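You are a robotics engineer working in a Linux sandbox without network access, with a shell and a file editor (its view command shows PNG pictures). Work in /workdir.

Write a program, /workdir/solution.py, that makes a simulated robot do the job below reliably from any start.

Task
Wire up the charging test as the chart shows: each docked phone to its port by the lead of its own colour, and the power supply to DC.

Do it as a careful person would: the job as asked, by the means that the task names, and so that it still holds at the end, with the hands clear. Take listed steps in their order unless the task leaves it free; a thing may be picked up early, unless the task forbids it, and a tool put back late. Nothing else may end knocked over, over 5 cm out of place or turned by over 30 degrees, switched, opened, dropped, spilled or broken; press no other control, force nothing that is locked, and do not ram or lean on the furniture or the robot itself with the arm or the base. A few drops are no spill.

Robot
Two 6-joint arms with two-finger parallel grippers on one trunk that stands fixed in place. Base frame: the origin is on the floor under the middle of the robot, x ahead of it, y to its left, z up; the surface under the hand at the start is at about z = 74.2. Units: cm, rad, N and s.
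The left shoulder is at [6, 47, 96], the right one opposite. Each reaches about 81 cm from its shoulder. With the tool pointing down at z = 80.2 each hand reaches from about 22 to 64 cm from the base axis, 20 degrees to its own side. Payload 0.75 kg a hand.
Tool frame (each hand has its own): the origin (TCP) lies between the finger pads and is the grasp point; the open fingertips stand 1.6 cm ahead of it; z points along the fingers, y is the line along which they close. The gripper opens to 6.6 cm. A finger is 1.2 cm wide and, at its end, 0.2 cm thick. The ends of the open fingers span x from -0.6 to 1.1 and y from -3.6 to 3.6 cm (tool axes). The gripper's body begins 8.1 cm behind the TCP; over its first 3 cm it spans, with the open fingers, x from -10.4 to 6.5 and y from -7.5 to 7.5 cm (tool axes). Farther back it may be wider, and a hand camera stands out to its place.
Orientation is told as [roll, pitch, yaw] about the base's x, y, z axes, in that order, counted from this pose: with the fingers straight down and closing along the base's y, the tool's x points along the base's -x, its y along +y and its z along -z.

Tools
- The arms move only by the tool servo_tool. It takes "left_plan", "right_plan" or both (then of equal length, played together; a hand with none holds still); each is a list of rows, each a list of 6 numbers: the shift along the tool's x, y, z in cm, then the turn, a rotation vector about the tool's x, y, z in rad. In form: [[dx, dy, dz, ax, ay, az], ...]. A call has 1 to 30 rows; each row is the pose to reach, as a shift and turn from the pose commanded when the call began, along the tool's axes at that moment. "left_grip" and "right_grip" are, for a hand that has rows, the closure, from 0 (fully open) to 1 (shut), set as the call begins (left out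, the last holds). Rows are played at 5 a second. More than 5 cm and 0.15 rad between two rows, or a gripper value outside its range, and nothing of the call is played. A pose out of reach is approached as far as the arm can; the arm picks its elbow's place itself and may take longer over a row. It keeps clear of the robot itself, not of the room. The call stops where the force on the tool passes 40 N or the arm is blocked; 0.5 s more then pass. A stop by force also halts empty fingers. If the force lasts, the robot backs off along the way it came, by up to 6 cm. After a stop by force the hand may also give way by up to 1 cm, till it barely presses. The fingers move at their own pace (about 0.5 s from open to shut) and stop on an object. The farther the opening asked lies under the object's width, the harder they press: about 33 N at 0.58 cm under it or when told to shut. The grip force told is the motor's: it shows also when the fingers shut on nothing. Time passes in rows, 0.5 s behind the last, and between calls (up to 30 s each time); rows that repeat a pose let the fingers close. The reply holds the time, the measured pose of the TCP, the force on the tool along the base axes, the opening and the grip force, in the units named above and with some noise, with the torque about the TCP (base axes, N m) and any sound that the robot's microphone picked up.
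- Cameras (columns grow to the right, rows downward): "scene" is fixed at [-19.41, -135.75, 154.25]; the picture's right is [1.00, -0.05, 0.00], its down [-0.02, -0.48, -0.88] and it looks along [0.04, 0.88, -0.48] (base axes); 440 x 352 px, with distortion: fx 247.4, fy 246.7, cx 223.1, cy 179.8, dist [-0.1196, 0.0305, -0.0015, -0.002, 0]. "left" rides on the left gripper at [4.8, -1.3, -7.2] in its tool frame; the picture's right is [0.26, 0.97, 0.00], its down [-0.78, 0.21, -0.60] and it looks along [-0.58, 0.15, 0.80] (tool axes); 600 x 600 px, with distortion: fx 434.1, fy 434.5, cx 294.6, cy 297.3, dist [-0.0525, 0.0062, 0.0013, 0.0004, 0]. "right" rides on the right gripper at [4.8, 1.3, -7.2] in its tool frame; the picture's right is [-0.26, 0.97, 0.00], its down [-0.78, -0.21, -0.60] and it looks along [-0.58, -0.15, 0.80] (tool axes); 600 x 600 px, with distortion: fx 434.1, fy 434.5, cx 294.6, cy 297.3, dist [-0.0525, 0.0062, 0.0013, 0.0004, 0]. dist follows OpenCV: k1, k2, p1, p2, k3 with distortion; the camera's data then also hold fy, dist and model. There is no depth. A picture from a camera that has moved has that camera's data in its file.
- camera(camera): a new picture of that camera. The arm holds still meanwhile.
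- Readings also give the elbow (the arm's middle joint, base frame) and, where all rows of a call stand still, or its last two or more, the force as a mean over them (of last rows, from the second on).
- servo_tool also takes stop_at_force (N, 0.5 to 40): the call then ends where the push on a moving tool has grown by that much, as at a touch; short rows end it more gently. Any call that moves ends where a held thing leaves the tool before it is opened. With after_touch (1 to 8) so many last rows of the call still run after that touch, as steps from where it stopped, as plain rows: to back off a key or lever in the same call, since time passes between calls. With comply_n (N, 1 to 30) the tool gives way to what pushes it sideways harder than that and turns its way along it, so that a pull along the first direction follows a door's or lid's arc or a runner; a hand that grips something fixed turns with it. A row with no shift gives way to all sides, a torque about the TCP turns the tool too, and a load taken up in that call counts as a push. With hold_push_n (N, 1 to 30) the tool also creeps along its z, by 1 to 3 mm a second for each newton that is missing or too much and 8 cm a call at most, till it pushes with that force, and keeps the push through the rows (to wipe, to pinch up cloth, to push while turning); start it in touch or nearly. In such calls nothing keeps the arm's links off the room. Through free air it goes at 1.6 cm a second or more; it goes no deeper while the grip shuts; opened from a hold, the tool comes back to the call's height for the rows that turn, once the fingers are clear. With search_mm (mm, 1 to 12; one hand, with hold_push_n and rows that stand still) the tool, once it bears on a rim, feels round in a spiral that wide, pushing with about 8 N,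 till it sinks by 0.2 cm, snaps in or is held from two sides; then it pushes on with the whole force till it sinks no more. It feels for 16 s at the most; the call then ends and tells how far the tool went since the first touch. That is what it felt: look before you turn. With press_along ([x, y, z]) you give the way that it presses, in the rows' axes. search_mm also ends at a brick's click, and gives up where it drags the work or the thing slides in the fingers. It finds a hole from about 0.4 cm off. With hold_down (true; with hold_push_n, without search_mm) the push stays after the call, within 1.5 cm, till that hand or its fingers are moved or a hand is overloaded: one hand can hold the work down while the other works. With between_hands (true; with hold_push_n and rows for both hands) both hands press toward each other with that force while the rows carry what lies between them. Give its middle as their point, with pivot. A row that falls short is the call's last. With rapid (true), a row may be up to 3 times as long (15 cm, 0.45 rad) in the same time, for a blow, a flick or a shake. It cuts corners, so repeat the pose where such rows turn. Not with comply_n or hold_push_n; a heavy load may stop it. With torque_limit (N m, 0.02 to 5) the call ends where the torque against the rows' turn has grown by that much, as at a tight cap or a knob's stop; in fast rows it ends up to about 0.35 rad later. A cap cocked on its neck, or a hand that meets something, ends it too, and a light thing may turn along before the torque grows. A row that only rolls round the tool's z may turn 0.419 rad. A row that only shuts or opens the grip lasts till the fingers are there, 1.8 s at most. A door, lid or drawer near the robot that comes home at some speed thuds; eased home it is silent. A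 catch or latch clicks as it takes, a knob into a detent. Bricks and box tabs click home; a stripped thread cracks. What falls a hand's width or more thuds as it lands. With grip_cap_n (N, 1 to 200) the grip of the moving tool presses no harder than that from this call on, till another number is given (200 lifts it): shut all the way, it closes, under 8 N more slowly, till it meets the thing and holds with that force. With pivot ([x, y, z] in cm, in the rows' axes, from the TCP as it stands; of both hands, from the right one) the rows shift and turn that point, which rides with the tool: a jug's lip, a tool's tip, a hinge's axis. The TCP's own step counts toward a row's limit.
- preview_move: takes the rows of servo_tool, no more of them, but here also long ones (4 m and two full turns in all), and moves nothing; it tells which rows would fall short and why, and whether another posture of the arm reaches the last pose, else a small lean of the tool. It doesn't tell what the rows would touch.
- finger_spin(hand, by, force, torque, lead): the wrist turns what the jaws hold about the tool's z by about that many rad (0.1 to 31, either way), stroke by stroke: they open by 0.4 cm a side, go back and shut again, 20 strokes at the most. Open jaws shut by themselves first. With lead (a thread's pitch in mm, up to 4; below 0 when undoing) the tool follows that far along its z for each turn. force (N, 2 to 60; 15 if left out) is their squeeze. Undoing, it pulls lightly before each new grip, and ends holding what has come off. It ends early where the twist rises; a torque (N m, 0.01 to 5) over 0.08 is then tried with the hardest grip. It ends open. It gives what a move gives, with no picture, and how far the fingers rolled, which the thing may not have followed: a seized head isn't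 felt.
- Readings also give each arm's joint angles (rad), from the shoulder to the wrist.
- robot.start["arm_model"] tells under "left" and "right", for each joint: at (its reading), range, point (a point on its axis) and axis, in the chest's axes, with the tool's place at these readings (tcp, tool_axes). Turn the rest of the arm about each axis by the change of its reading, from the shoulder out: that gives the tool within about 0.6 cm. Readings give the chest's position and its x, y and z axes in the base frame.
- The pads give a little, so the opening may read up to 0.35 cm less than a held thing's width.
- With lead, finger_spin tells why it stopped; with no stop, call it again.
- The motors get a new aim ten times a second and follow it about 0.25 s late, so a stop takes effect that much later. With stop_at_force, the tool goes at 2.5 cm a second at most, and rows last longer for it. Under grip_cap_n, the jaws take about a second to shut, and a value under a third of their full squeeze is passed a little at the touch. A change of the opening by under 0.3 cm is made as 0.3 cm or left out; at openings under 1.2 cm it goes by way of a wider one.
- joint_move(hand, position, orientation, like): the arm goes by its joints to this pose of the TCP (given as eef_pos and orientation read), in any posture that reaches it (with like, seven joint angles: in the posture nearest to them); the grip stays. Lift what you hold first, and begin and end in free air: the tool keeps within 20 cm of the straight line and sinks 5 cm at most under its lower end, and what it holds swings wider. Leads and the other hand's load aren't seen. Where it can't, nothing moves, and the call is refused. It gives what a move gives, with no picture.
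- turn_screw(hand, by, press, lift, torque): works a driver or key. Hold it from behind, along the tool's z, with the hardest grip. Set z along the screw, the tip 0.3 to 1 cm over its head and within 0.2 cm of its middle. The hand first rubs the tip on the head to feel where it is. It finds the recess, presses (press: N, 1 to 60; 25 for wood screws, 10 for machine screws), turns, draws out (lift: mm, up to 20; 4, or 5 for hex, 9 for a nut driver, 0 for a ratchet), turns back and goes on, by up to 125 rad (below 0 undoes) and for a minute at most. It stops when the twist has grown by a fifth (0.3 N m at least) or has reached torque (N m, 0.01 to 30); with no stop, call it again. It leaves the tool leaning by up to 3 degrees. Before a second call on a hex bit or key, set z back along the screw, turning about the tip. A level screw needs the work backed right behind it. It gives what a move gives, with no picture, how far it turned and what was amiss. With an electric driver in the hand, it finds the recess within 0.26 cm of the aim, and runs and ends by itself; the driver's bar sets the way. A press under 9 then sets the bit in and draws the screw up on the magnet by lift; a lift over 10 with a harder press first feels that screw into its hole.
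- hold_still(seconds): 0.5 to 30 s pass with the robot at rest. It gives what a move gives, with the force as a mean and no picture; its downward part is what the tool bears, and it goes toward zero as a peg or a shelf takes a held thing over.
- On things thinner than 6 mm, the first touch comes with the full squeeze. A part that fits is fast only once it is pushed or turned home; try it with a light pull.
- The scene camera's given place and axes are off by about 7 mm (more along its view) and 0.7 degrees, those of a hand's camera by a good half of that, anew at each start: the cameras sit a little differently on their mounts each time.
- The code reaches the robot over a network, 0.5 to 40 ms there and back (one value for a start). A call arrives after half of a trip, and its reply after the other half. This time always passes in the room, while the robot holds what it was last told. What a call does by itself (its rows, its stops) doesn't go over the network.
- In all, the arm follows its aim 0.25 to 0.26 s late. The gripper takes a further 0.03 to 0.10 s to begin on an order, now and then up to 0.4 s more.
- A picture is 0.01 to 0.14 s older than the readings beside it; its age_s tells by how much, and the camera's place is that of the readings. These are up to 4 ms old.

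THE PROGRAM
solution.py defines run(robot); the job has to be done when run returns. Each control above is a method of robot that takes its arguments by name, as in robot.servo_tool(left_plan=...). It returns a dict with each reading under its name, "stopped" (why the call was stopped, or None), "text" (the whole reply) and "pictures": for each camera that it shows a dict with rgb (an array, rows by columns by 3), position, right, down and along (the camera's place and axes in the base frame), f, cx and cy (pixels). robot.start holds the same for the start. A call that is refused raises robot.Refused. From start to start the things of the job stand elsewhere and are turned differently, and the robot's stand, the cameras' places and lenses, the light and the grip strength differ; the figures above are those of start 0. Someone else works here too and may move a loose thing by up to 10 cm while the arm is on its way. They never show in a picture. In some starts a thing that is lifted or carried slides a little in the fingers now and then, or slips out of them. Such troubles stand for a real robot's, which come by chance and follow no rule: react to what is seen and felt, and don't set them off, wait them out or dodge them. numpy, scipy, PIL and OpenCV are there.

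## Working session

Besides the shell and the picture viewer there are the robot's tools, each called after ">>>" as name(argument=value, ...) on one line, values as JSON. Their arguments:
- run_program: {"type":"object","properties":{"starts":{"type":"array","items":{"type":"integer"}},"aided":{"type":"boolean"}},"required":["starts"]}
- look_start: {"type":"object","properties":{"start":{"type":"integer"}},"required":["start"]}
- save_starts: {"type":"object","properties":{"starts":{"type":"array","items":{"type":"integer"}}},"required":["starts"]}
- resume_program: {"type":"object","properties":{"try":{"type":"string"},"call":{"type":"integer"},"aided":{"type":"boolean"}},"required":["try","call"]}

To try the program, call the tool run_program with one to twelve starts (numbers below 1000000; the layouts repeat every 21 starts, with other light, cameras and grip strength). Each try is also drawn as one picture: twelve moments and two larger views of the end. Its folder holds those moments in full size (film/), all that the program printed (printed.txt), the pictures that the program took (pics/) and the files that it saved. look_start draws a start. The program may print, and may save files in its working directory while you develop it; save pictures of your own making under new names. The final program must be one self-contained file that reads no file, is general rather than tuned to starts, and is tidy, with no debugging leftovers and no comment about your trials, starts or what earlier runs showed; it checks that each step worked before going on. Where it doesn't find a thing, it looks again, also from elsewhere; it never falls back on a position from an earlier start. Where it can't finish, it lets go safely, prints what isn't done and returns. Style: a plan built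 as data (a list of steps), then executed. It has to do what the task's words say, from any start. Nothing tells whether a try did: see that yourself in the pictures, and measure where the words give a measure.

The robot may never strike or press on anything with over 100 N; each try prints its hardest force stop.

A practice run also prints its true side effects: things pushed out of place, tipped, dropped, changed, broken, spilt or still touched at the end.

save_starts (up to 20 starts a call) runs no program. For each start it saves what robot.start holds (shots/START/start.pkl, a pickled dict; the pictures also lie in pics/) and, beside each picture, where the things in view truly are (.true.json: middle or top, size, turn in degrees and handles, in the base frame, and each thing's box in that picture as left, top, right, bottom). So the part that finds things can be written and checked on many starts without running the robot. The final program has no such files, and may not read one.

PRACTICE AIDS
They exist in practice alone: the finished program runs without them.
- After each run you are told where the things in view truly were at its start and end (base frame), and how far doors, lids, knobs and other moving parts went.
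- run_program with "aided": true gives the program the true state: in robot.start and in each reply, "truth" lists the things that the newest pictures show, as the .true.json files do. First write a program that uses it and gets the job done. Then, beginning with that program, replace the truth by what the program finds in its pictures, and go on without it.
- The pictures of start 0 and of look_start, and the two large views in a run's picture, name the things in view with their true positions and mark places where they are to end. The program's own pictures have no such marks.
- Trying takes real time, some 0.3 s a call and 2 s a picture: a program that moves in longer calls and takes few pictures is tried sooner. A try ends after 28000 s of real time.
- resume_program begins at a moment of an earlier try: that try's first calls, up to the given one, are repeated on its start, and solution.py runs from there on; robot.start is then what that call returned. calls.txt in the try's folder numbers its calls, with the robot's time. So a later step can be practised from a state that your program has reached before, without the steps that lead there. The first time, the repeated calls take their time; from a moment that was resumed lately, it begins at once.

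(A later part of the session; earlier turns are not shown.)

```bash
cd /workdir; cat dev/src/9_job.py
```

```text
# ------------------------------------------------------------ knowing the bench

PLUGS = {colour: [Plug(colour, "slim"), Plug(colour, "wide")] for colour in HUES}
PLUGS["black"] = [Plug("black", "round")]
SURVEY = [((-22, 28, 23), 0, -15), ((-21, 8, 24), 0, 0), ((-16, 6, 11), 25, 20), ((-14, 26, 11), 25, -35)]
SWEEP = grid([-20, -8], [-40, -24, -8, 8, 24, 40], [0])
CHART_VIEWS = [(0, -8, 48), (1, 2, 52), (0, -15, 52), (1, -6, 48), (0, 0, 52), (1, 9, 56)]


class Bench:
    """Looks at the bench, and remembers which plugs are home and where the others were last seen."""

    def __init__(self, robot):
        self.robot = robot
        self.arms = [Arm(robot, name) for name in HANDS]
        self.calibration = Calibration(self.arms)
        self.sightings, self.home, self.ajar = [], [], {}
        self.phones = {colour: np.zeros(len(DOCKS)) for colour in HUES}
        self.rows = {}

    @property
    def boxes(self):
        """What the fingers must keep off: the rig, and the plugs in it with the stiff ends of their leads."""
        plugs = [[apply(step.socket, [(-5, -1, -0.6), (0, 1, 0.6)])] for step in self.home + list(self.ajar)]
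        return np.vstack([RIG_BOXES] + plugs)

    def use(self, arm):
        """Gets the other arm out of this one's way."""
        for other in self.arms:
            if other is not arm:
                other.park()
        return arm

    def nearest_arm(self, point):
        return max(self.arms, key=lambda arm: arm.slack(tool_pose(point, (0, 0, 0))))

    def look(self, arm):
        view = arm.view()
        self.calibration.see_rig(arm, view)
        return view

    def look_at(self, arm, point, distance, tilt=0):
        """A view of a point from above, or as much more from the front as the arm's reach needs."""
        poses = [arm.vantage(point, distance, (tilt + more) * DEG) for more in (0, 8, 16, 24)]
        self.use(arm).travel(next((pose for pose in poses if arm.slack(pose) > 0), poses[-1]), opening=OPEN_WIDTH)
        return self.look(arm)

    def take_in(self, arm, view):
        """Learns all that a view with an open hand shows. Tells whether it shows the rig."""
        self.calibration.see_fingers(arm, view)
        if not self.calibration.see_rig(arm, view):
            return False
        for colour, counts in dock_colours(view).items():
            self.phones[colour] += counts
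        self.note_rows(view)
        if view.camera[2, 3] > 22:
            for colour in PLUGS:
                self.note(view, colour)
        return True

    def survey(self):
        """Calibrates each arm on the rig, noting all else on the way. Returns each phone's dock."""
        found = {arm: int(self.take_in(arm, arm.view(self.robot.start["pictures"][arm.name]))) for arm in self.arms}
        for aside in (0, 8, -8):
            for arm in [arm for arm in self.arms if aside == 0 or found[arm] < 3]:
                for place, tilt, yaw in SURVEY:
                    place = np.add(place, aside * Y) * [1, arm.side, 1]
                    place[2] = place[2] if found[arm] > 1 else max(place[2], 22)
                    self.use(arm).travel(tool_pose(place, (0, -tilt * DEG, arm.side * yaw * DEG)))
                    found[arm] += self.take_in(arm, arm.view())
        phones = pair_off(self.phones, DOCKS, 6)
        if min(found.values()) < 3 or phones is None:
            raise Trouble("the cameras do not make out the charger and the docked phones")
        return phones

    def note_rows(self, view):
        for colour, likenesses in read_rows(view).items():
            if likenesses.max() > self.rows.get(colour, np.zeros(1)).max():
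                self.rows[colour] = likenesses

    def read_chart(self):
        """The port that the chart gives for each colour."""
        views = list(CHART_VIEWS)
        while not pair_off(self.rows, DIGITS, 0.6):
            if not views:
                raise Trouble("the chart cannot be read")
            hand, aside, distance = views.pop(0)
            self.note_rows(self.look_at(self.arms[hand], CHART_MIDDLE + aside * Y + Z, distance, 45))
        return pair_off(self.rows, DIGITS, 0.6)

    def loose(self, plug):
        """How many plugs of this sort are not in a socket."""
        return (2 if plug.colour == "black" else 1) - sum(step.plug is plug for step in self.home)

    def note(self, view, colour, expected=None):
        """Remembers and returns the loose plugs of a colour in the view; an expected one may be half hidden."""
        plugs = [plug for plug in PLUGS[colour] if self.loose(plug)]
        fresh = []
        for new in find_plugs(view, plugs, self.boxes, [expected.place] if expected else []):
            on_mat = abs(new.place[1]) < MAT_SIDE and new.place[0] < -0.8
            if expected and new.score < 0.7 and np.linalg.norm(new.place - expected.place) < 2.5:
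                turned = abs(wrap(heading(new.pose) - heading(expected.pose))) > 2
                fresh.append(Sighting(expected.plug, expected.pose if turned else new.pose, max(new.score, SURE)))
            elif on_mat or new.score > 0.7:
                fresh.append(new)
        self.forget(expected)
        for new in fresh:
            same = [old for old in self.sightings if np.linalg.norm(new.place - old.place) < 2
                    and old.plug.colour == colour]
            if new.score >= SURE or all(old.score < SURE for old in same):
                self.forget(*same)
                self.sightings.append(new)
        return fresh

    def forget(self, *sightings):
        self.sightings = [kept for kept in self.sightings if all(kept is not other for other in sightings)]

    def recall(self, step, least=SURE):
        """The likeliest sighting of the step's plug; of a lead's two like ends, the one to the step's side."""
        known = [seen for seen in self.sightings if seen.plug is step.plug and seen.score >= least]
        known.sort(key=lambda seen: -seen.score)
        return max(known[:self.loose(step.plug)], key=lambda seen: step.side * seen.place[1], default=None)

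    def sweep(self, colour, near):
        """Looks over the mat for plugs of a colour, one view at a time, outward from this point."""
        for point in sorted(SWEEP, key=lambda point: np.linalg.norm(point - near)):
            yield self.note(self.look_at(self.nearest_arm(point), point, 28), colour)

    def locate(self, step):
        """A fresh sighting of the step's plug from above, with its view."""
        known = self.recall(step)
        sweep = self.sweep(step.plug.colour, known.place if known else step.socket[:3, 3])
        for _ in range(len(SWEEP) + 8):
            known = self.recall(step)
            if known is None and next(sweep, None) is not None:
                continue
            known = known or self.recall(step, FAINT)
            if known is None:
                break
            choice = choose_grasp(self.arms, known, step.seat, self.boxes)
            view = self.look_at(choice[0].arm if choice else self.nearest_arm(known.place), known.place, 22)
            fresh = self.note(view, step.plug.colour, known)
            known = self.recall(step)
            if any(known is sighting for sighting in fresh):
                return known, view
        raise Hopeless("it is nowhere to be seen")

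    def clear_place(self, grasp, step, start):
        """A clear place on the mat at which to set a plug down, so that it can be plugged in from there."""
        tethers = [other.socket[:3, 3] for other in self.home if other.plug.colour == step.plug.colour]
        places, costs = resting_places(self.arms, grasp, step.seat, start, tethers[0] if tethers else None)
        view = self.look_at(grasp.arm, np.median([pose[:3, 3] for pose in places], axis=0) + 2 * X, 27)
        room = grid(np.arange(-3.5, 3.1, 0.25), np.arange(-2.6, 2.7, 0.2), [-0.2])
        weights = np.exp(-0.5 * ((room[:, 0] / 2) ** 2 + (room[:, 1] / 1.8) ** 2))
        points = np.array([apply(pose, room) for pose in places])
        blocked = np.maximum(view.at(clutter_in(view), points), 0.2 * (1 - view.at(view.clear, points)))
        for index in np.argsort(costs + 40 * blocked @ weights / weights.sum()):
            if grasp.strain(places[index], self.boxes) < np.inf:
                return places[index]
        raise Trouble("there is no place to set it down")

    def inspect(self, step, arm=None):
        """Looks whether the step's plug is home, stands out of its socket, or is not there. Returns the view."""
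        self.ajar.pop(step, None)
        self.home = [other for other in self.home if other is not step]
        point = step.seat[:3, 3] - X
        for aside in (0, 4, -4):
            view = self.look_at(arm if arm and not aside else self.nearest_arm(point), point + aside * Y, 18)
            seen = find_in_seat(view, step.plug, step.seat)
            if step.done_by(seen):
                self.ajar.pop(step, None)
                self.home.append(step)
                break
            if seen.score > SURE:
                self.ajar[step] = seen
        return view

    def look_over(self, steps):
        """Inspects all these steps from left to right, with one view for neighbours where it serves."""
        view = None
        for step in sorted(steps, key=lambda step: -step.socket[1, 3]):
            if view is None or step not in self.home or not step.done_by(find_in_seat(view, step.plug, step.seat)):
                view = self.inspect(step)


# --------------------------------------------------------------- handling plugs

PUSHES = (4, 8, 12, 15, 17, 19, 21, 23, 25, 27)
LONGEST_LEAD = 8.0


class Hold:
    """A plug in a hand, with its pose in the tool's axes."""

    def __init__(self, bench, grasp, pose):
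        self.bench, self.arm, self.plug = bench, grasp.arm, grasp.plug
        along = unit(pose[:3, 0] * [1, 0, 1])
        across = Y * np.sign(pose[1, 1])
        self.held = frame(pose[:3, 3] * [1, 0, 1], np.c_[along, across, np.cross(along, across)])
        self.cov = spread(inv(self.arm.mount) @ self.held, [0.1, 0.04, 0.08, 0.03, 0.05, 0.02])

    def check(self):
        if not self.plug.fills(self.arm.width):
            raise Trouble("it is no longer squarely in the fingers")

    def measure(self, doubt):
        """Finds the plug anew in a picture; doubt is how far it may have slid."""
        self.check()
        arm, view = self.arm, self.bench.look(self.arm)
        sides = (int(np.sign(arm.mount[1, 3])),) if self.plug.colour in HUES else (1, -1)
        mask_fingers(view, inv(arm.mount), arm.width, 2, sides)
        guess = inv(arm.mount) @ self.held
        slide = np.array([1, 0.2, 1, 0.2, 1, 0.2])
        pose, cov, support = refine(view, self.plug, guess, self.cov + spread(guess, slide * doubt))
        if support < 0.6:
            wider = refine(view, self.plug, guess, self.cov + spread(guess, [0.3, 0.04, 0.2, 0.04, 0.2, 0.04]), True)
            pose, cov, support = max((pose, cov, support), wider, key=lambda found: found[2])
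        if support < 0.45:
            raise Trouble("it does not lie in the fingers as it should")
        self.held, self.cov = arm.mount @ pose, cov

    def tool_for(self, socket, offset):
        """The tool's pose that puts the plug's tip this far from the socket, square to it."""
        return socket @ frame(offset) @ inv(self.held @ self.plug.nose)

    def tip(self, socket):
        return (inv(socket) @ self.arm.pose @ self.held @ self.plug.nose)[:3, 3]

    def check_way(self, socket):
        seated = self.tool_for(socket, self.plug.kind.tip * X)
        if self.arm.slack(seated) < 0.3 or meets(apply(seated, hand_points(self.arm.width)) - 0.3 * X, RIG_BOXES):
            raise Trouble("it has slid too far in the fingers")

    def approach(self, socket):
        """Brings the tip to the socket's mouth in a steady forward run. Tells whether it is centred there."""
        arm = self.arm
        arm.move(self.tool_for(socket, (-5, 0, 0.8)), self.tool_for(socket, (-3, 0, 0)), pace=1.2, rest=0)
        arm.nudge(np.r_[1.3, -self.tip(socket)[1:]])
        self.measure(0.06)
        self.check_way(socket)
        for _ in range(16):
            tip = self.tip(socket)
            if tip[0] > -0.05:
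                break
            arm.nudge(np.r_[0.22, np.clip(-0.5 * tip[1:], -0.12, 0.12)])
        self.check()
        return tip[0] > -0.3 and np.abs(tip[1:]).max() < 0.15

    def push(self, socket):
        """Pushes straight in, harder and harder, until the plug snaps home or strays; then eases off."""
        arm, start = self.arm, self.arm.pose
        lag, first = arm.aim - arm.joints, self.tip(socket)[0]
        depth, level = first, 0
        while level < len(PUSHES) and not arm.snapped:
            follow = arm.joints_for(shifted(start, max(depth - first, 0) * X), arm.joints) + lag
            point = apply(socket, self.tip(socket))
            for aside in np.arange(0, 0.6, 0.04):
                aim = follow + arm.give(PUSHES[level] * (X - arm.side * aside * Y), point)
                if np.linalg.norm((arm.pose_at(aim) - arm.pose)[:3, 3]) < LONGEST_LEAD:
                    break
            ran = arm.glide(aim, rest=1 if level < 3 else 4)
            tip = self.tip(socket)
            if not ran or np.abs(tip[1:]).max() > 0.3 or tip[0] > self.plug.kind.tip + 0.5:
                break
            if level < 3 or tip[0] < depth + 0.06:
                level += 1
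            depth = max(depth, tip[0])
        arm.glide(arm.joints + (0 if arm.snapped else lag), rest=2)

    def plug_in(self, socket):
        """Returns once the socket has taken the plug."""
        arm = self.arm
        self.measure(0.03)
        self.check_way(socket)
        arm.travel(self.tool_for(socket, (-5.5, 0, 3)), 8, pace=2.5)
        arm.snapped = False
        for _ in range(4):
            self.measure(0.04)
            if self.approach(socket):
                self.push(socket)
            if not arm.snapped:
                arm.move(shifted(arm.aimed, -3 * X), pace=1)
            if arm.snapped:
                return
            if self.tip(socket)[0] > -0.2:
                arm.glide(arm.joints)
                return
            arm.move(self.tool_for(socket, (-5.5, 0, 1.5)), pace=1)
        raise Trouble("it does not go in")


def let_go(arm):
    arm.grip(arm.width + 0.8)
    back = -arm.pose[:3, 2] * [1, 1, 0]
    arm.move(shifted(arm.aimed, 3 * Z), shifted(arm.pose, 8 * Z + 4 * back), pace=1.5)


def lower(arm, goal):
    """Carries what the hand holds to where the tool has this pose, just over the mat."""
    arm.travel(shifted(goal, 2 * Z), 6, pace=2.5)
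    arm.move(shifted(arm.aimed, goal[:3, 3] - arm.pose[:3, 3]), pace=0.7)


def abandon(bench, grasp):
    """Lays down whatever the hand still holds, near where it is but clear of the sockets."""
    arm = grasp.arm
    pose = arm.pose @ inv(grasp.tool)
    place = lying(grasp.plug, (np.clip(pose[0, 3], -22, -10), pose[1, 3]), heading(pose))
    bench.sightings.append(Sighting(grasp.plug, place, 1.0))
    try:
        if arm.width > 0.03:
            if arm.pose[0, 3] > -6:
                arm.nudge(-3 * X)
            lower(arm, place @ grasp.tool)
    finally:
        let_go(arm)


def topple(bench, grasp, pose, way):
    """Pushes over a plug that stands on its edge between the fingers; to this side if there is room."""
    arm = grasp.arm
    goal = shifted(arm.pose, 0.8 * Z)
    arm.grip(arm.width + 1.2)
    arm.nudge(0.8 * Z)
    arm.correct(goal)
    for aside in (way * 2.5 * pose[:3, 1], -way * 2.5 * pose[:3, 1]):
        if not meets(apply(shifted(goal, aside), hand_points(arm.width)), bench.boxes):
            arm.nudge(aside, pace=0.6)
            break


def take(bench, grasp, sighting):
    """Closes in on a plug by sight and shuts the fingers on it. Returns its pose in the tool's axes."""
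    arm, seen, cov = grasp.arm, sighting, np.zeros((6, 6))
    arm.travel(shifted(seen.level @ grasp.tool, 4 * Z), 10, opening=grasp.opening)
    for doubt in (0.4, 0.08):
        if grasp.by_body:
            seen, cov = find_again(bench.look(arm), seen, cov, doubt)
        goal = shifted(seen.level @ grasp.tool, 1.1 * Z)
        if doubt > 0.1:
            arm.move(goal, pace=2)
    arm.correct(goal)
    arm.move(shifted(arm.aimed, -1.2 * Z), pace=0.5)
    arm.grip(0)
    least, most = (0.55, 2 * grasp.half + 0.15) if grasp.by_body else (0.02, 0.7)
    if not least < arm.width < most:
        raise Trouble("the fingers did not close squarely on it")
    return inv(arm.pose) @ seen.pose


def pick_up(bench, grasp, sighting, go):
    """Takes a plug, draws it out from under what is over it, and lifts it. Returns its pose in the tool's axes."""
    arm = bench.use(grasp.arm)
    try:
        held = take(bench, grasp, sighting)
        if grasp.by_body and not grasp.plug.fills(arm.width):
            topple(bench, grasp, sighting.level, (-1) ** go)
            raise Trouble("it stood on its edge")
        if grasp.drag:
            start, way = arm.pose, (grasp.drawn(sighting.level) - sighting.level)[:3, 3]
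            arm.move(shifted(arm.aimed, way + 0.3 * Z), pace=1)
            if (arm.pose - start)[:3, 3] @ unit(way) < grasp.drag - 2.4:
                arm.glide(arm.joints)
                raise Trouble("it is held fast")
        arm.move(shifted(arm.aimed, (4.9 + 0.6 * max(-grasp.spot[0, 3], 0)) * Z), pace=1.3)
    except Trouble:
        if sighting.score <= SURE and arm.width < 0.55:
            bench.forget(sighting)
        let_go(arm)
        raise
    bench.forget(sighting)
    return held


# -------------------------------------------------------------------- the job

MOST_GOES, MOST_FAILURES, ROUNDS = 10, 4, 3


@dataclass(eq=False)
class Step:
    """Put this plug into this socket; of a lead's two like ends, take the one to this side."""
    stage: int
    plug: Plug
    name: str
    socket: np.ndarray
    side: int = 1

    def __str__(self):
        return f"{self.plug} into {self.name}"

    @property
    def seat(self):
        return self.socket @ frame(-self.plug.kind.half[0] * X)

    def done_by(self, sighting):
        return sighting.score > SURE and np.linalg.norm(sighting.place - self.seat[:3, 3]) < 0.25


def harm(bench, first, later):
    """How likely the first step's lead is to fall across the later step's plug, or to drag it away."""
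    moved, waiting = bench.recall(first), bench.recall(later)
    if first is later or moved is None or waiting is None:
        return 0.0
    parts = np.linspace(0, 1, 30)
    start, end = first.socket[:2, 3] - (3, 0), apply(moved.level, -11 * X)[:2]
    misses = np.linalg.norm(start + parts[:, None] * (end - start) - waiting.place[:2], axis=1)
    cover = np.max(np.exp(-0.5 * (misses / (2.5 + 1.5 * parts)) ** 2) * np.interp(parts, [0, 0.4], [3, 1]))
    reach = np.linalg.norm(waiting.place - first.socket[:3, 3]) if first.plug.colour == later.plug.colour else 0
    return cover + 0.04 * max(reach - 25, 0)


def tidiest(bench, steps):
    """The steps in the order in which the fewest loose plugs get buried."""
    harms = np.array([[harm(bench, first, later) for later in steps] for first in steps])
    orders = np.array(list(itertools.permutations(range(len(steps)))))
    first, later = np.triu_indices(len(steps), 1)
    hands = np.array([bench.nearest_arm(step.socket[:3, 3]).side for step in steps])
    costs = harms[orders[:, first], orders[:, later]].sum(1) + 0.005 * np.abs(np.diff(hands[orders])).sum(1)
    return [steps[index] for index in orders[np.argmin(costs)]]


def make_plan(bench, phones, chart):
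    """The steps: both ends of the phones' leads, then both ends of the supply's."""
    def port(stage, plug, name):
        return Step(stage, plug, f"port {name}", frame((CHARGER[0][0], PORTS[name], PORT_Z)))

    steps = []
    for colour, name in chart.items():
        slim, wide = PLUGS[colour]
        steps += [Step(1, slim, f"the {colour} phone", frame((0, phones[colour], DOCK_SOCKET_Z))), port(1, wide, name)]
    power, = PLUGS["black"]
    outlet = Step(2, power, "the supply", frame((SUPPLY[0][0], OUTLET, OUTLET_Z)), side=-1)
    return tidiest(bench, steps) + [port(2, power, "DC"), outlet]


def choose(bench, step, failed, go):
    """Where the step's plug is, how to take it, and whether it can then be plugged in at once."""
    if step in bench.ajar:
        sighting, around = bench.ajar.pop(step), None
    else:
        sighting, view = bench.locate(step)
        around = Surroundings(view, sighting)
    choice = choose_grasp(bench.arms, sighting, step.seat, bench.boxes, around, failed, 2 + 0.5 * go)
    if choice is None:
        raise Hopeless("no hand can get at it")
    grasp, direct = choice
    return sighting, grasp if around else replace(grasp, drag=3), direct


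def handle(bench, step, sighting, grasp, direct, go):
    """Takes a plug and plugs it in, or else lays it where and as that can be done."""
    arm = grasp.arm
    place = None if direct else bench.clear_place(grasp, step, grasp.drawn(sighting.level))
    held = pick_up(bench, grasp, sighting, go)
    try:
        if direct:
            Hold(bench, grasp, held).plug_in(step.socket)
        else:
            lower(arm, place @ grasp.tool)
    except Trouble:
        abandon(bench, grasp)
        raise
    let_go(arm)
    if direct:
        bench.inspect(step, arm)
    else:
        bench.sightings.append(Sighting(step.plug, place, 1.0))


def connect(bench, step):
    """Works at a step until its plug is seen to be home, or too many goes in a row have failed."""
    failed = []
    for go in range(MOST_GOES):
        if step in bench.home or len(failed) == MOST_FAILURES:
            return
        grasp = None
        try:
            sighting, grasp, direct = choose(bench, step, failed, go)
            handle(bench, step, sighting, grasp, direct, go)
            failed.clear()
        except Trouble as trouble:
            print(f"{step}: {trouble}")
            if isinstance(trouble, Hopeless):
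                return
            failed += [grasp] if grasp else []


def execute(bench, plan):
    """Goes through the plan stage by stage, looks over the work after each, and makes good what is amiss."""
    for stage in sorted({step.stage for step in plan}):
        due = [step for step in plan if step.stage <= stage]
        for _ in range(ROUNDS):
            for step in due:
                connect(bench, step)
            bench.look_over(due)
            if all(step in bench.home for step in due):
                break


def run(robot):
    bench, plan = Bench(robot), []
    try:
        phones = bench.survey()
        plan = make_plan(bench, phones, bench.read_chart())
        execute(bench, plan)
    except Trouble as trouble:
        print("Giving up:", trouble)
    for arm in bench.arms:
        arm.park()
    for step in plan:
        if step not in bench.home:
            print("Not done:", step)
```

```bash
cd /workdir; cat dev/src/8_ways.py
```

```text
# --------------------------------------------------------- ways to take a plug

FINGER_END = 1.647
CORD = 0.25
MAT_FRONT, MAT_SIDE = -25, 39
LEAD_REACH = 35
PLUGGING_TILTS, SHIFTING_TILTS, CORD_TILTS = (30, 36, 22, 41), (12, 0), (10, 0, 20, 32)
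GRIPPER = np.vstack([grid(np.linspace(-10.4, 6.5, 9), np.linspace(-7.5, 7.5, 9), [-8.1]),
                     grid([4, 6.5], [-3, 0, 3], [-5.5])])


def hand_points(opening):
    """Points on the tapered fingers and on the gripper's body, in tool axes."""
    back, along, out, side = grid(np.arange(0, 7, 0.6), np.linspace(0, 1, 5), [0, 0.5, 1], [1, -1]).T
    fingers = np.c_[along - 0.15 + back * (0.56 * along - 0.35),
                    side * (opening / 2 + out * (0.2 + 0.41 * back)),
                    FINGER_END - back]
    return np.vstack([fingers, GRIPPER])


def meets(points, boxes):
    points = np.reshape(points, (-1, 1, 3))
    return ((points > boxes[:, 0] - 0.2) & (points < boxes[:, 1] + 0.2)).all(2).any()


@dataclass
class Grasp:
    """How a hand takes a plug.

    The spot, in the plug's axes, is where the fingers' front corners come. They close on
    something of this half width, from this gap, and draw it back by drag before lifting.
    """
    arm: Arm
    plug: Plug
    tilt: float
    spot: np.ndarray
    half: float
    gap: float
    drag: float = 0.0

    @classmethod
    def usual(cls, arm, plug, degrees, gap=0.7):
        return cls(arm, plug, degrees * DEG, frame(0.6 * X), plug.kind.half[1], gap)

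    @property
    def by_body(self):
        return self.half > CORD

    @property
    def opening(self):
        return 2 * (self.half + self.gap)

    @property
    def tool(self):
        """The tool's pose in the plug's axes."""
        height = FINGER_END * np.cos(self.tilt) + 0.95 * np.sin(self.tilt) - self.plug.kind.half[2]
        return self.spot @ tool_pose((-1.6 * np.sin(self.tilt), 0, height), (0, -self.tilt, 0))

    def drawn(self, pose, part=1.0):
        """The plug's pose after this part of the drag."""
        return shifted(pose, -part * self.drag * (pose @ self.spot)[:3, 0])

    def strain(self, pose, boxes=RIG_BOXES):
        """How awkward it is to come down on the plug at this pose; endless if the hand would meet a box."""
        points = apply(pose @ self.tool, hand_points(self.opening))
        if meets(points + np.arange(5)[:, None, None] * Z, boxes):
            return np.inf
        return self.arm.strain(pose @ self.tool)

    def slacks(self, places, yaws):
        """The arm's slack for each of many poses of the plug on the mat."""
        chain, wrist = self.arm.chain, apply(self.tool, self.arm.chain.wrist)
        wrists = places + Rotation.from_rotvec(yaws[:, None] * Z).apply(wrist)
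        return chain.span - np.linalg.norm(wrists - apply(self.arm.base, chain.shoulder), axis=1)


def clutter_in(view):
    """How surely each pixel shows a lead; what the fingers hide counts a little."""
    leads = np.maximum(view.coloured(), lead_mask(view, "black"))
    return np.where(view.clear > 0, leads, np.float32(0.2))


class Surroundings:
    """What lies on and around a plug, as a view from above shows it."""

    def __init__(self, view, sighting):
        self.view, self.plug, self.pose = view, sighting.plug, sighting.level
        self.lead, self.lead_shows = trace_lead(view, sighting)
        to_camera = inv(view.camera) @ sighting.pose

        def filled(*clouds):
            image = np.zeros(view.clear.shape, np.uint8)
            for cloud in clouds:
                corners = np.int32(np.round(view.pixels(apply(to_camera, cloud))))
                cv2.fillConvexPoly(image, cv2.convexHull(corners), 1)
            return image > 0

        cord = [apply(spot, grid([-0.4, 0.4], [-0.35, 0.35], [-0.35, 0])) for spot in self.lead]
        tip = apply(self.plug.nose, grid([-1, 0.3], np.array([-1, 1]) * (self.plug.kind.blade + 0.2), [-0.4, 0.2]))
        own = filled(self.plug.body * 1.15, self.plug.sleeve * [1, 1.3, 1.3], tip, *cord)
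        foreign = cv2.erode(view.foreign(self.plug.colour), np.ones((2, 2)))
        self.clutter = np.where(own, foreign, clutter_in(view))
        alike = lead_mask(view, self.plug.colour) * view.clear > 0.5
        touching = np.uint8(alike & ~own & filled(self.plug.body * [1.9, 1.8, 1.5]))
        touching = cv2.findNonZero(cv2.erode(touching, np.ones((4, 4))))
        if touching is not None:
            cv2.fillConvexPoly(self.clutter, cv2.convexHull(touching), 1)

    def clutter_at(self, points):
        return self.view.at(self.clutter, apply(self.pose, points))

    def hindrance(self, spot, half, gap):
        """How much lies where the fingers would come down, and how much would be caught between them."""
        lengthwise, crosswise = np.linspace(-1.8, 0.2, 11), np.linspace(-1, 1, 17)
        weights = np.where(lengthwise > -1.1, 1, 0.3)

        def share(reach):
            points = apply(spot, grid(lengthwise, reach * crosswise, [0]))
            return self.clutter_at(points).reshape(len(lengthwise), -1).mean(1)

        return (20 * share(half + gap + 0.2) + 5 * ramp(share(half), 0.08, 0.25)) @ weights / weights.sum()

    def drag(self, spot, boxes):
        """How far the plug must be drawn back to come out from under what is over it, ahead of this spot."""
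        nose = self.plug.nose[0, 3]
        line = [(x, 0, 0) for x in np.arange(-1.4, nose, 0.2)] + [pose[:3, 3] for pose in self.lead]
        line = np.array([point for point in line if point[0] > spot[0, 3] - 0.5])
        points = line[:, None] + np.linspace(-1, 1, 9)[:, None] * (self.plug.kind.half[1] + 0.2) * Y
        if self.clutter_at(points).mean(1).max() < 0.2 and not meets(apply(self.pose, points) + 2.7 * Z, boxes):
            return 0.0
        return min(nose - spot[0, 3] + 2.5, max((self.pose @ spot)[0, 3] - MAT_FRONT, 2))

    def holds(self):
        """Each (spot, half width, gap) at which the plug can be taken, with what speaks against it."""
        holds = [((frame(along * X), self.plug.kind.half[1], gap), abs(along - 0.6) + (0.7 - gap))
                 for along in (0.6, 0.9, 0.2, -0.2) for gap in (0.7, 0.35)]
        holds += [((spot, CORD, 0.45), 1 + 0.1 * index + 4 * (1 - self.lead_shows[index:index + 3].mean()))
                  for index, spot in enumerate(self.lead[:-2]) if index > 0]
        return [(hold, cost + self.hindrance(*hold)) for hold, cost in holds]


def plugging_grasps(arms, plug, seat):
    """The usual grasps with which the plug can be put into its seat."""
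    grasps = [Grasp.usual(arm, plug, tilt) for arm in arms for tilt in PLUGGING_TILTS]
    return [grasp for grasp in grasps if grasp.strain(seat) < np.inf]


def choose_grasp(arms, sighting, seat, boxes, around=None, failed=(), detour=2.0):
    """The best grasp of a lying plug, and whether it also serves to plug it in; None if there is none."""
    plug, pose = sighting.plug, sighting.level
    holds = around.holds() if around else [((frame(0.6 * X), plug.kind.half[1], 0.7), 0)]
    able = [grasp.arm for grasp in plugging_grasps(arms, plug, seat)]
    options = []
    for (hold, cost), arm in itertools.product(holds, arms):
        tilts = PLUGGING_TILTS + SHIFTING_TILTS if hold[1] > CORD else CORD_TILTS
        for rank, tilt in enumerate(tilts):
            grasp = Grasp(arm, plug, tilt * DEG, *hold)
            own = cost + 0.3 * rank + sum(1.2 * (old.by_body == grasp.by_body) + 0.3 * (old.arm is arm)
                                          + 0.5 * np.allclose(old.spot, grasp.spot, atol=0.2) for old in failed)
            options.append((own + detour + 1.2 * (arm not in able), grasp, False))
            if grasp.by_body and tilt in PLUGGING_TILTS and arm in able:
                options.append((own, grasp, True))
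    best, chosen = np.inf, None
    for cost, grasp, direct in sorted(options, key=lambda option: option[0]):
        if cost - 0.3 < best and grasp.arm.slack(pose @ grasp.tool) > 0:
            grasp.drag = around.drag(grasp.spot, boxes) if around else 0.0
            parts = (0, 0.5, 1) if grasp.drag else (0,)
            cost += max(grasp.strain(grasp.drawn(pose, part), boxes) for part in parts)
            cost += grasp.strain(seat) if direct else 0
            if cost < best:
                best, chosen = cost, (grasp, direct)
    return chosen


def resting_places(arms, grasp, seat, start, tether):
    """Poses on the mat to which this grasp can bring the plug, and how ill each suits plugging it in.

    Let go, a plug swings into line with its stiff lead. The tether, if any, is where its other end is fast.
    """
    places = grid(np.arange(-21, -8), np.arange(1 - MAT_SIDE, MAT_SIDE), [grasp.plug.kind.half[2]])
    away = places - apply(start, -15 * X)
    swung = np.arctan2(away[:, 1], away[:, 0])
    yaws = np.clip(swung, -75 * DEG, 75 * DEG)
    takers = plugging_grasps(arms, grasp.plug, seat)
    if not takers:
        raise Trouble("neither hand reaches the socket")
    slacks = [np.max([taker.slacks(places, swung + turn * DEG) for taker in takers], axis=0) for turn in (-20, 20)]
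    unfit = 0.6 * np.maximum(2 - np.min(slacks, axis=0), 0) + 0.5 * np.maximum(np.abs(swung) - 1, 0)
    unfit += 0.15 * np.maximum(13 - np.linalg.norm(away, axis=1), 0)
    far = np.linalg.norm(places - start[:3, 3], axis=1)
    costs = unfit + 0.04 * far if grasp.by_body else 0.1 * unfit + 0.2 * far
    costs[grasp.slacks(places, yaws) < 1.2] = np.inf
    if tether is not None:
        costs += 2 * np.maximum(np.linalg.norm(places - tether, axis=1) - LEAD_REACH, 0)
    best = np.argsort(costs)[:130]
    return [lying(grasp.plug, places[index], yaws[index]) for index in best], costs[best]
```

```bash
cd /workdir; cat dev/src/1_geometry.py dev/src/2_pictures.py dev/src/3_shapes.py
```

```text
"""Wire up the charging test as its chart shows.

Lengths are in cm, angles in rad and forces in N; a pose is a 4x4 matrix.
The rig frame lies on the mat under the middle of the charger's front, with x
into the rig, y to the left and z up. A plug's frame lies in the middle of its
body, with x toward its metal tip.
"""
import copy
import itertools
from dataclasses import dataclass, replace

import cv2
import numpy as np
from scipy.optimize import linear_sum_assignment
from scipy.spatial.transform import Rotation

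HANDS = ("left", "right")
MAT_Z = 74.2
X, Y, Z = np.eye(3)
DEG = np.pi / 180
FINGERS_DOWN = np.diag([-1.0, 1.0, -1.0])


class Trouble(Exception):
    """A step did not work."""


class Hopeless(Trouble):
    """A step cannot be done as things lie now."""


# ------------------------------------------------------------------ geometry

def unit(v):
    v = np.asarray(v, float)
    return v / (np.linalg.norm(v, axis=-1, keepdims=True) + 1e-12)


def wrap(angle):
    return (angle + np.pi) % (2 * np.pi) - np.pi


def frame(place=(0, 0, 0), turn=(0, 0, 0)):
    """The pose with this origin and this rotation matrix or vector."""
    turn = np.array(turn, float)
    pose = np.eye(4)
    pose[:3, :3] = turn if turn.ndim == 2 else cv2.Rodrigues(turn)[0]
    pose[:3, 3] = place
    return pose


def inv(pose):
    back = pose[:3, :3].T
    return frame(-back @ pose[:3, 3], back)


def apply(pose, points):
    return np.asarray(points, float) @ pose[:3, :3].T + pose[:3, 3]


def twist(pose):
    return np.r_[pose[:3, 3], Rotation.from_matrix(pose[:3, :3]).as_rotvec()]


def untwist(vector):
    return frame(vector[:3], vector[3:])


def adjoint(pose):
    """Takes a small twist from the pose's own axes to its parent's."""
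    turn, out = pose[:3, :3], np.zeros((6, 6))
    out[:3, :3] = out[3:, 3:] = turn
    out[:3, 3:] = np.cross(pose[:3, 3], turn.T).T
    return out


def spread(pose, sigmas):
    """Covariance, in the parent's axes, of errors given in the pose's own."""
    carry = adjoint(pose) * np.asarray(sigmas, float)
    return carry @ carry.T


def shifted(pose, by):
    return frame(by) @ pose


def heading(pose):
    return np.arctan2(pose[1, 0], pose[0, 0])


def tool_pose(place, angles):
    """The tool at this place and [roll, pitch, yaw]."""
    return frame(place, Rotation.from_euler("xyz", angles).as_matrix() @ FINGERS_DOWN)


def tool_angles(pose):
    return Rotation.from_matrix(pose[:3, :3] @ FINGERS_DOWN).as_euler("xyz")


def grid(*axes):
    return np.stack(np.meshgrid(*axes, indexing="ij"), -1).reshape(-1, len(axes)).astype(float)


# ------------------------------------------------------------------ pictures

HUES = {"red": 28 * DEG, "yellow": 80 * DEG, "green": 160 * DEG, "blue": -112 * DEG}
STEP, RIDGE, GROOVE, EITHER = range(4)


def sample(image, pixels):
    """The image at these pixel places, which have any leading shape."""
    flat = pixels.reshape(-1, 2).astype(np.float32)
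    count, row = len(flat), 1024
    flat = np.resize(flat, (count // row + 1, row, 2))
    values = cv2.remap(image, flat, None, cv2.INTER_LINEAR)
    return values.reshape((-1,) + image.shape[2:])[:count].reshape(pixels.shape[:-1] + image.shape[2:])


def ramp(values, low, high):
    return np.clip((values - low) / (high - low), 0, 1)


class View:
    """A hand camera's picture, upright and free of distortion."""

    def __init__(self, picture):
        rows, columns = picture["rgb"].shape[:2]
        self.focal = np.array([picture["f"], picture.get("fy", picture["f"])])
        lens = np.array([[self.focal[0], 0, picture["cx"]], [0, self.focal[1], picture["cy"]], [0, 0, 1.0]])
        bend = np.asarray(picture.get("dist", np.zeros(5)), float)
        maps = cv2.initUndistortRectifyMap(lens, bend, None, lens, (columns, rows), cv2.CV_32FC1)
        flat = cv2.remap(np.ascontiguousarray(picture["rgb"]), *maps, cv2.INTER_CUBIC,
                         borderMode=cv2.BORDER_REPLICATE)
        self.rgb = flat[::-1, ::-1].astype(np.float32)
        self.size = np.array([columns, rows])
        self.centre = self.size - 1 - lens[:2, 2]
        axes = np.array([picture["right"], picture["down"], picture["along"]]).T * [-1, -1, 1]
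        self.told = frame(picture["position"], Rotation.from_matrix(axes).as_matrix())
        self.camera = None
        self.light = np.log(self.rgb.mean(2) + 20)
        self.chroma = self._chroma()
        self.clear = np.ones((rows, columns), np.float32)
        self._slopes = {}

    def _chroma(self):
        """Two colour axes that ignore brightness, with the colour cast taken out."""
        logs = np.log(cv2.GaussianBlur(self.rgb, (0, 0), 0.7) + 12)
        chroma = logs @ np.array([[1, 0.577], [-1, 0.577], [0, -1.155]], np.float32) * 0.707
        lit = chroma[::4, ::4][self.light[::4, ::4] >= np.median(self.light)]
        return chroma - np.median(lit, axis=0)

    def colour(self, name):
        """How surely each pixel has this colour, from 0 to 1."""
        along = self.chroma @ np.float32([np.cos(HUES[name]), np.sin(HUES[name])])
        across = self.chroma @ np.float32([-np.sin(HUES[name]), np.cos(HUES[name])])
        return ramp(along, 0.15, 0.35) * ramp(np.arctan2(np.abs(across), along), 0.55, 0.4)

    def coloured(self):
        return ramp(np.linalg.norm(self.chroma, axis=2), 0.15, 0.35)

    def foreign(self, colour):
        """How surely each pixel has a colour other than this one."""
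        return self.coloured() * (1 - self.colour(colour)) if colour in HUES else self.coloured()

    def without_foreign(self, colour):
        """This view, with what has other colours counted as hidden."""
        view = copy.copy(self)
        solid = cv2.erode(np.uint8(self.foreign(colour) > 0.5), np.ones((3, 3)))
        view.clear = self.clear * (1 - cv2.dilate(solid, np.ones((7, 7))))
        return view

    def pixels(self, points):
        return points[..., :2] / np.maximum(points[..., 2:], 0.1) * self.focal + self.centre

    def at(self, image, points):
        """An image's values where these points, given in rig axes, appear."""
        return sample(image, self.pixels(apply(inv(self.camera), points)))

    def rays(self, pixels):
        flat = (pixels - self.centre) / self.focal
        return np.concatenate([flat, np.ones_like(flat[..., :1])], -1)

    def slopes(self, blur, key="light"):
        """First and second derivatives of the brightness or of one colour."""
        if (blur, key) not in self._slopes:
            if key in HUES:
                image = self.chroma @ np.float32([np.cos(HUES[key]), np.sin(HUES[key])])
            else:
                image = self.light
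            image = cv2.GaussianBlur(image, (0, 0), blur)
            first = [cv2.Sobel(image, -1, *order, scale=blur / 8) for order in ((1, 0), (0, 1))]
            second = [cv2.Sobel(image, -1, *order, scale=blur ** 2 / 4) for order in ((2, 0), (1, 1), (0, 2))]
            self._slopes[blur, key] = np.dstack(first), np.dstack(second)
        return self._slopes[blur, key]

    def response(self, pixels, normals, kinds, blur, key="light"):
        """Edge strength at pixels[i, :] for an edge of kinds[i] across normals[i]."""
        first, second = (sample(image, pixels) for image in self.slopes(blur, key))
        nx, ny, kinds = normals[:, :1], normals[:, 1:], kinds[:, None]
        step = first[..., 0] * nx + first[..., 1] * ny
        skew = 0.7 * np.abs(first[..., 1] * nx - first[..., 0] * ny)
        ridge = -(second[..., 0] * nx * nx + 2 * second[..., 1] * nx * ny + second[..., 2] * ny * ny)
        return np.select([kinds == STEP, kinds == EITHER, kinds == RIDGE],
                         [step - skew, np.abs(step) - skew, ridge], -ridge)

    def peaks(self, pixels, normals, kinds, reach, key):
        """Offsets along each normal at which an edge lies, and how sure each is."""
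        steps = np.arange(-reach - 1, reach + 2)
        line = pixels[:, None] + steps[:, None] * normals[:, None]
        along = normals[:, None, ::-1] * [-1.5, 1.5]
        strength = sum(self.response(line + k * along, normals, kinds, 1.0, key) for k in (-1, 0, 1)) / 3
        before, at, after = strength[:, :-2], strength[:, 1:-1], strength[:, 2:]
        top = (at > before) & (at >= after) & (at > 0.008)
        fraction = 0.5 * (before - after) / np.minimum(before - 2 * at + after, -1e-9)
        return steps[1:-1] + np.where(top, fraction, 0), np.where(top, at ** 2 / (at ** 2 + 0.025 ** 2), 0)

    def motion(self, points, normals):
        """Pixels that each point moves along its normal for a twist in camera axes."""
        scaled = normals * self.focal / points[:, 2:]
        gain = np.c_[scaled, -(scaled * points[:, :2]).sum(1) / points[:, 2]]
        return np.c_[gain, np.cross(points, gain)]


def behind(boxes, eye, points):
    """Which points are hidden from the eye by one of the boxes."""
    rays = points - eye
    rays = np.where(np.abs(rays) < 1e-9, 1e-9, rays)
    low, high = (boxes[:, None, 0] + 0.1 - eye) / rays, (boxes[:, None, 1] - 0.1 - eye) / rays
    enter, leave = np.minimum(low, high).max(2), np.maximum(low, high).min(2)
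    return ((enter < leave) & (enter < 1) & (leave > 0)).any(0)


class Edges:
    """A shape known by straight edges: (from, to, bright side, kind, samples)."""

    key = "light"

    def __init__(self, lines, boxes=None, masked=True):
        rows = []
        for start, end, side, kind, count in lines:
            start, end = np.array(start, float), np.array(end, float)
            for part in (np.arange(count) + 0.5) / count:
                rows.append(np.r_[start + part * (end - start), unit(end - start), side, kind])
        rows = np.array(rows)
        self.points, self.along, self.sides, self.kinds = rows[:, :3], rows[:, 3:6], rows[:, 6:9], rows[:, 9]
        self.boxes, self.masked = boxes, masked

    def outline(self, view, pose):
        """Points, image normals and kinds of the edges that the view should show."""
        points, turn = apply(pose, self.points), pose[:3, :3].T
        pixels = view.pixels(points)
        along = view.pixels(points + 0.01 * self.along @ turn) - pixels
        side = view.pixels(points + 0.01 * self.sides @ turn) - pixels
        normals = unit(along)[:, ::-1] * [-1, 1]
        normals *= np.where((normals * side).sum(1) < 0, -1, 1)[:, None]
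        seen = (points[:, 2] > 2) & ((pixels > 4) & (pixels < view.size - 5)).all(1)
        seen &= np.linalg.norm(along, axis=1) * points[:, 2] > 0.002 * view.focal[0]
        if self.masked:
            seen &= sample(view.clear, pixels) > 0.5
        if self.boxes is not None:
            seen &= ~behind(self.boxes, inv(pose)[:3, 3], self.points)
        return points[seen], normals[seen], self.kinds[seen]


@dataclass
class Fit:
    """A shape's pose in camera axes, and what the picture alone says about it."""
    pose: np.ndarray
    info: np.ndarray
    pull: np.ndarray
    support: float
    count: float


def fit(view, shape, guess, cov, start=None, widths=(4, 2.5, 1.5, 1, 1)):
    """Draws a shape onto the edges in the view, from a guess with this covariance."""
    pose = guess if start is None else start
    prior = np.linalg.inv(cov)
    for width in widths:
        points, normals, kinds = shape.outline(view, pose)
        if len(points) < 6:
            return Fit(guess, np.zeros((6, 6)), np.zeros(6), 0.0, 0.0)
        gain = view.motion(points, normals)
        offsets, sure = view.peaks(view.pixels(points), normals, kinds, int(2.5 * width + 1), shape.key)
        step, strayed = np.zeros(6), twist(pose @ inv(guess))
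        for _ in range(4):
            match = sure * np.exp(-0.5 * ((offsets - (gain @ step)[:, None]) / width) ** 2)
            total = match.sum(1)
            errors = (match * offsets).sum(1) / (total + 1e-9)
            weights = total / (total + 0.3)
            weighted = gain.T * weights / width ** 2
            info = weighted @ gain
            step = np.linalg.solve(info + prior, weighted @ errors - prior @ strayed)
        pose = untwist(step) @ pose
    return Fit(pose, info, weighted @ (errors - gain @ step), weights.mean(), weights.sum())


def search(view, points, score, guess, cov, trials):
    """The pose near the guess at which score(pixels of the points, for each trial) is highest."""
    rng = np.random.default_rng(0)
    prior, root = np.linalg.inv(cov), np.linalg.cholesky(cov)
    points = apply(guess, points)
    tried = rng.standard_normal((trials, 6)) @ root.T * 1.3
    for scale in (0.4, 0.25, 0.15, 0.08, 0.04, 0):
        turns = Rotation.from_rotvec(tried[:, 3:]).as_matrix()
        pixels = view.pixels(np.float32(points @ turns.transpose(0, 2, 1) + tried[:, None, :3]))
        best = tried[np.argsort(0.5 * ((tried @ prior) * tried).sum(1) - score(pixels))[:30]]
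        around = np.repeat(best, trials // 90, axis=0)
        steps = scale * rng.uniform(0.2, 1.2, (len(around), 1)) * rng.standard_normal(around.shape)
        tried = np.vstack([best, around + steps @ root.T])
    return untwist(best[0]) @ guess


def search_edges(view, shape, guess, cov):
    points, normals, kinds = shape.outline(view, guess)
    if len(points) < 6:
        return guess

    def score(pixels):
        strength = view.response(pixels.transpose(1, 0, 2), normals, kinds, 2.5, shape.key)
        return 60 * (np.maximum(strength, 0) ** 2 / (strength ** 2 + 0.05 ** 2)).mean(0)

    return search(view, apply(inv(guess), points), score, guess, cov, trials=1500)


# ------------------------------------------------------ the rig and the fingers

DOCKS = (23.5, 14.5, -14.5, -23.5)
PORTS = {"1": 7.0, "2": 3.5, "3": 0.0, "4": -3.5, "DC": -7.0}
OUTLET = -33.5
DOCK_SOCKET_Z, PORT_Z, OUTLET_Z = 3.4, 3.14, 3.18
CHARGER = ((0.05, -9.1, 0), (10.75, 9.1, 6.17))
SUPPLY = ((0.03, -37.55, 0), (16.0, -29.43, 10.93))
DOCK_BEDS = [((1.3, 10, 0), (15.3, 28, 3.8)), ((1.3, -28, 0), (15.3, -10, 3.8))]
DOCK_POSTS = [((-0.47, y + side * 3.5 - 1, 0), (1.3, y + side * 3.5 + 1, 3.7)) for y in DOCKS for side in (1, -1)]
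RIG_BOXES = np.array([CHARGER, SUPPLY] + DOCK_BEDS + DOCK_POSTS, float)


def oblong(x, y, z, half_wide, half_high, kind, samples, bright=1):
    """The four sides of an upright rectangle that faces the robot."""
    wide, high = half_wide - 0.24 * half_high, 0.76 * half_high
    lines = []
    for s in (1, -1):
        lines.append(((x, y - wide, z + s * half_high), (x, y + wide, z + s * half_high), -s * bright * Z, kind, samples))
        lines.append(((x, y + s * half_wide, z - high), (x, y + s * half_wide, z + high), -s * bright * Y, kind, 4))
    return lines


def ring(x, y, z, radius, kind):
    lines = []
    for angle in np.arange(16) * np.pi / 8:
        out = np.array([0, np.cos(angle), np.sin(angle)])
        middle, along = np.array([x, y, z]) + radius * out, 0.01 * np.cross(X, out)
        lines.append((middle - along, middle + along, out, kind, 1))
    return lines


def dock_edges(y):
    lines = oblong(0, y, DOCK_SOCKET_Z, 0.511, 0.217, RIDGE, 6)
    lines.append(((0, y - 2.2, 3.08), (0, y + 2.2, 3.08), Z, EITHER, 4))
    lines.append(((14.13, y - 3, 4.15), (14.13, y + 3, 4.15), X, STEP, 5))
    for s in (1, -1):
        inner, outer, front = y + s * 2.5, y + s * 4.5, -0.47
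        lines += [((front, inner + s * 0.1, 0.05), (front, outer - s * 0.1, 0.05), Z, STEP, 4),
                  ((front, inner + s * 0.1, 3.71), (front, outer - s * 0.1, 3.71), Z, EITHER, 3),
                  ((front, inner, 0.2), (front, inner, 3.5), s * Y, EITHER, 6),
                  ((1.5, y + s * 3.444, 4.15), (13.6, y + s * 3.444, 4.15), s * Y, STEP, 9)]
        if y + s * 9 not in DOCKS:
            lines.append(((front, outer, 0.2), (front, outer, 3.5), Y, EITHER, 6))
        elif s > 0:
            lines += [((front, outer, 0.2), (front, outer, 3.5), Y, GROOVE, 6),
                      ((1.5, outer, 4.15), (14.1, outer, 4.15), Y, GROOVE, 6)]
    return lines


def rig_edges():
    lines = [line for y in DOCKS for line in dock_edges(y)]
    (front, right, _), (back, left, top) = CHARGER
    for name, y in PORTS.items():
        round_port = name == "DC"
        lines += ring(front, y, PORT_Z, 0.35, RIDGE) if round_port else oblong(front, y, PORT_Z, 0.698, 0.317, RIDGE, 7)
    lines += [((front, right + 0.3, 0.11), (front, left - 0.3, 0.11), -Z, STEP, 20),
              ((front, right + 0.3, top), (front, left - 0.3, top), Z, STEP, 12),
              ((back, right + 0.3, top), (back, left - 0.3, top), Z, STEP, 14)]
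    lines += [((front + 0.5, y, top), (back - 0.5, y, top), np.sign(y) * Y, STEP, 6) for y in (left, right)]
    (front, right, _), (_, left, top) = SUPPLY
    lines += ring(front, OUTLET, OUTLET_Z, 0.304, STEP) + oblong(front, OUTLET, 8.795, 3.336, 1.305, STEP, 8, -1)
    lines += [((front, right + 0.3, 0.21), (front, left - 0.3, 0.21), Z, STEP, 10),
              ((front, right + 0.3, top), (front, left - 0.3, top), Z, EITHER, 8)]
    lines += [((front, y, 0.3), (front, y, top - 0.3), Y, EITHER, 12) for y in (left, right)]
    return Edges(lines, RIG_BOXES)


RIG = rig_edges()
FINGER = {"tip": ((-0.1, -0.009, 1.621), (0.85, 0.004, 1.647)),
          "front": ((-0.155, -0.02, 1.6), (-2.116, 0.51, -4.0)),
          "outer": ((0.829, 0.139, 1.6), (1.577, 1.622, -2.0))}


def finger_line(name, side, width, parts=(0, 1)):
    """Two points on one edge of one finger, in tool axes."""
    start, end = (np.array(FINGER[name]) + Y * width / 2) * [1, side, 1]
    return np.array([start + part * (end - start) for part in parts])


def finger_edges(width):
    lines = []
    for s in (1, -1):
        lines += [(*finger_line("tip", s, width, (0.25, 0.9)), 0.3 * Z - s * Y, STEP, 5),
                  (*finger_line("front", s, width, (0.04, 0.65)), -0.2 * X - s * Y, STEP, 16),
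                  (*finger_line("outer", s, width, (0.04, 0.6)), X + 0.5 * s * Y, STEP, 12)]
    return Edges(lines, masked=False)


def mask_fingers(view, tool, width, margin, sides=(1, -1)):
    """Marks the pixels that the fingers cover; tool is the tool's pose in camera axes."""
    covered = np.zeros(view.clear.shape, np.uint8)
    for side in sides:
        front, outer = (view.pixels(apply(tool, finger_line(name, side, width))) for name in ("front", "outer"))
        tip = view.pixels(apply(tool, finger_line("tip", side, width)))
        far = [line[0] + 3000 * unit(line[1] - line[0]) for line in (front, outer)]
        cv2.fillConvexPoly(covered, cv2.convexHull(np.int32(np.round([front[0], outer[0], *tip, *far]))), 1)
    view.clear = np.float32(cv2.distanceTransform(1 - covered, cv2.DIST_L2, 3) > margin)


def rig_patches():
    """Points on and before the rig, with how coloured and how dark each looks."""
    groups = [(grid([2, 7, 12], [y + d for y in DOCKS for d in (-2.2, 0, 2.2)], [3.8]), 1, 0),
              (grid([2, 7, 12], [-27.6, -19.5, -18.5, -10.5, 10.5, 18.5, 19.5, 27.6], [4.1]), -1, -1),
              (grid([-0.5], [y + d for y in DOCKS for d in (-3.5, 3.5)], [1.8]), -1, -1),
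              (grid([1, 5, 9.5], np.linspace(-8, 8, 6), [6.1]), -0.5, 1),
              (grid([0], np.linspace(-8, 8, 6), [1.5]), -0.5, 1),
              (grid([-3], np.linspace(-27, 27, 19), [0]), -0.5, -0.5),
              (grid([17], np.linspace(-26, 26, 19), [4]), -0.5, -1)]
    points = np.vstack([group[0] for group in groups])
    return points, np.vstack([np.tile(group[1:], (len(group[0]), 1)) for group in groups])


def search_rig(view, guess, cov):
    """Coarse pose of the rig in camera axes, by its coloured, light and dark patches."""
    points, looks = rig_patches()
    light = cv2.GaussianBlur(view.light, (0, 0), 2)
    usual = np.median(light[view.clear > 0])
    coloured = view.coloured()
    dark = ramp(light, usual - 0.15, usual - 0.45) * (1 - coloured)
    image = np.dstack([(2 * cv2.GaussianBlur(part, (0, 0), 2) - 0.7) * view.clear for part in (coloured, dark)])
    return search(view, points, lambda pixels: (sample(image, pixels) * looks).sum((1, 2)), guess, cov, 6000)
```

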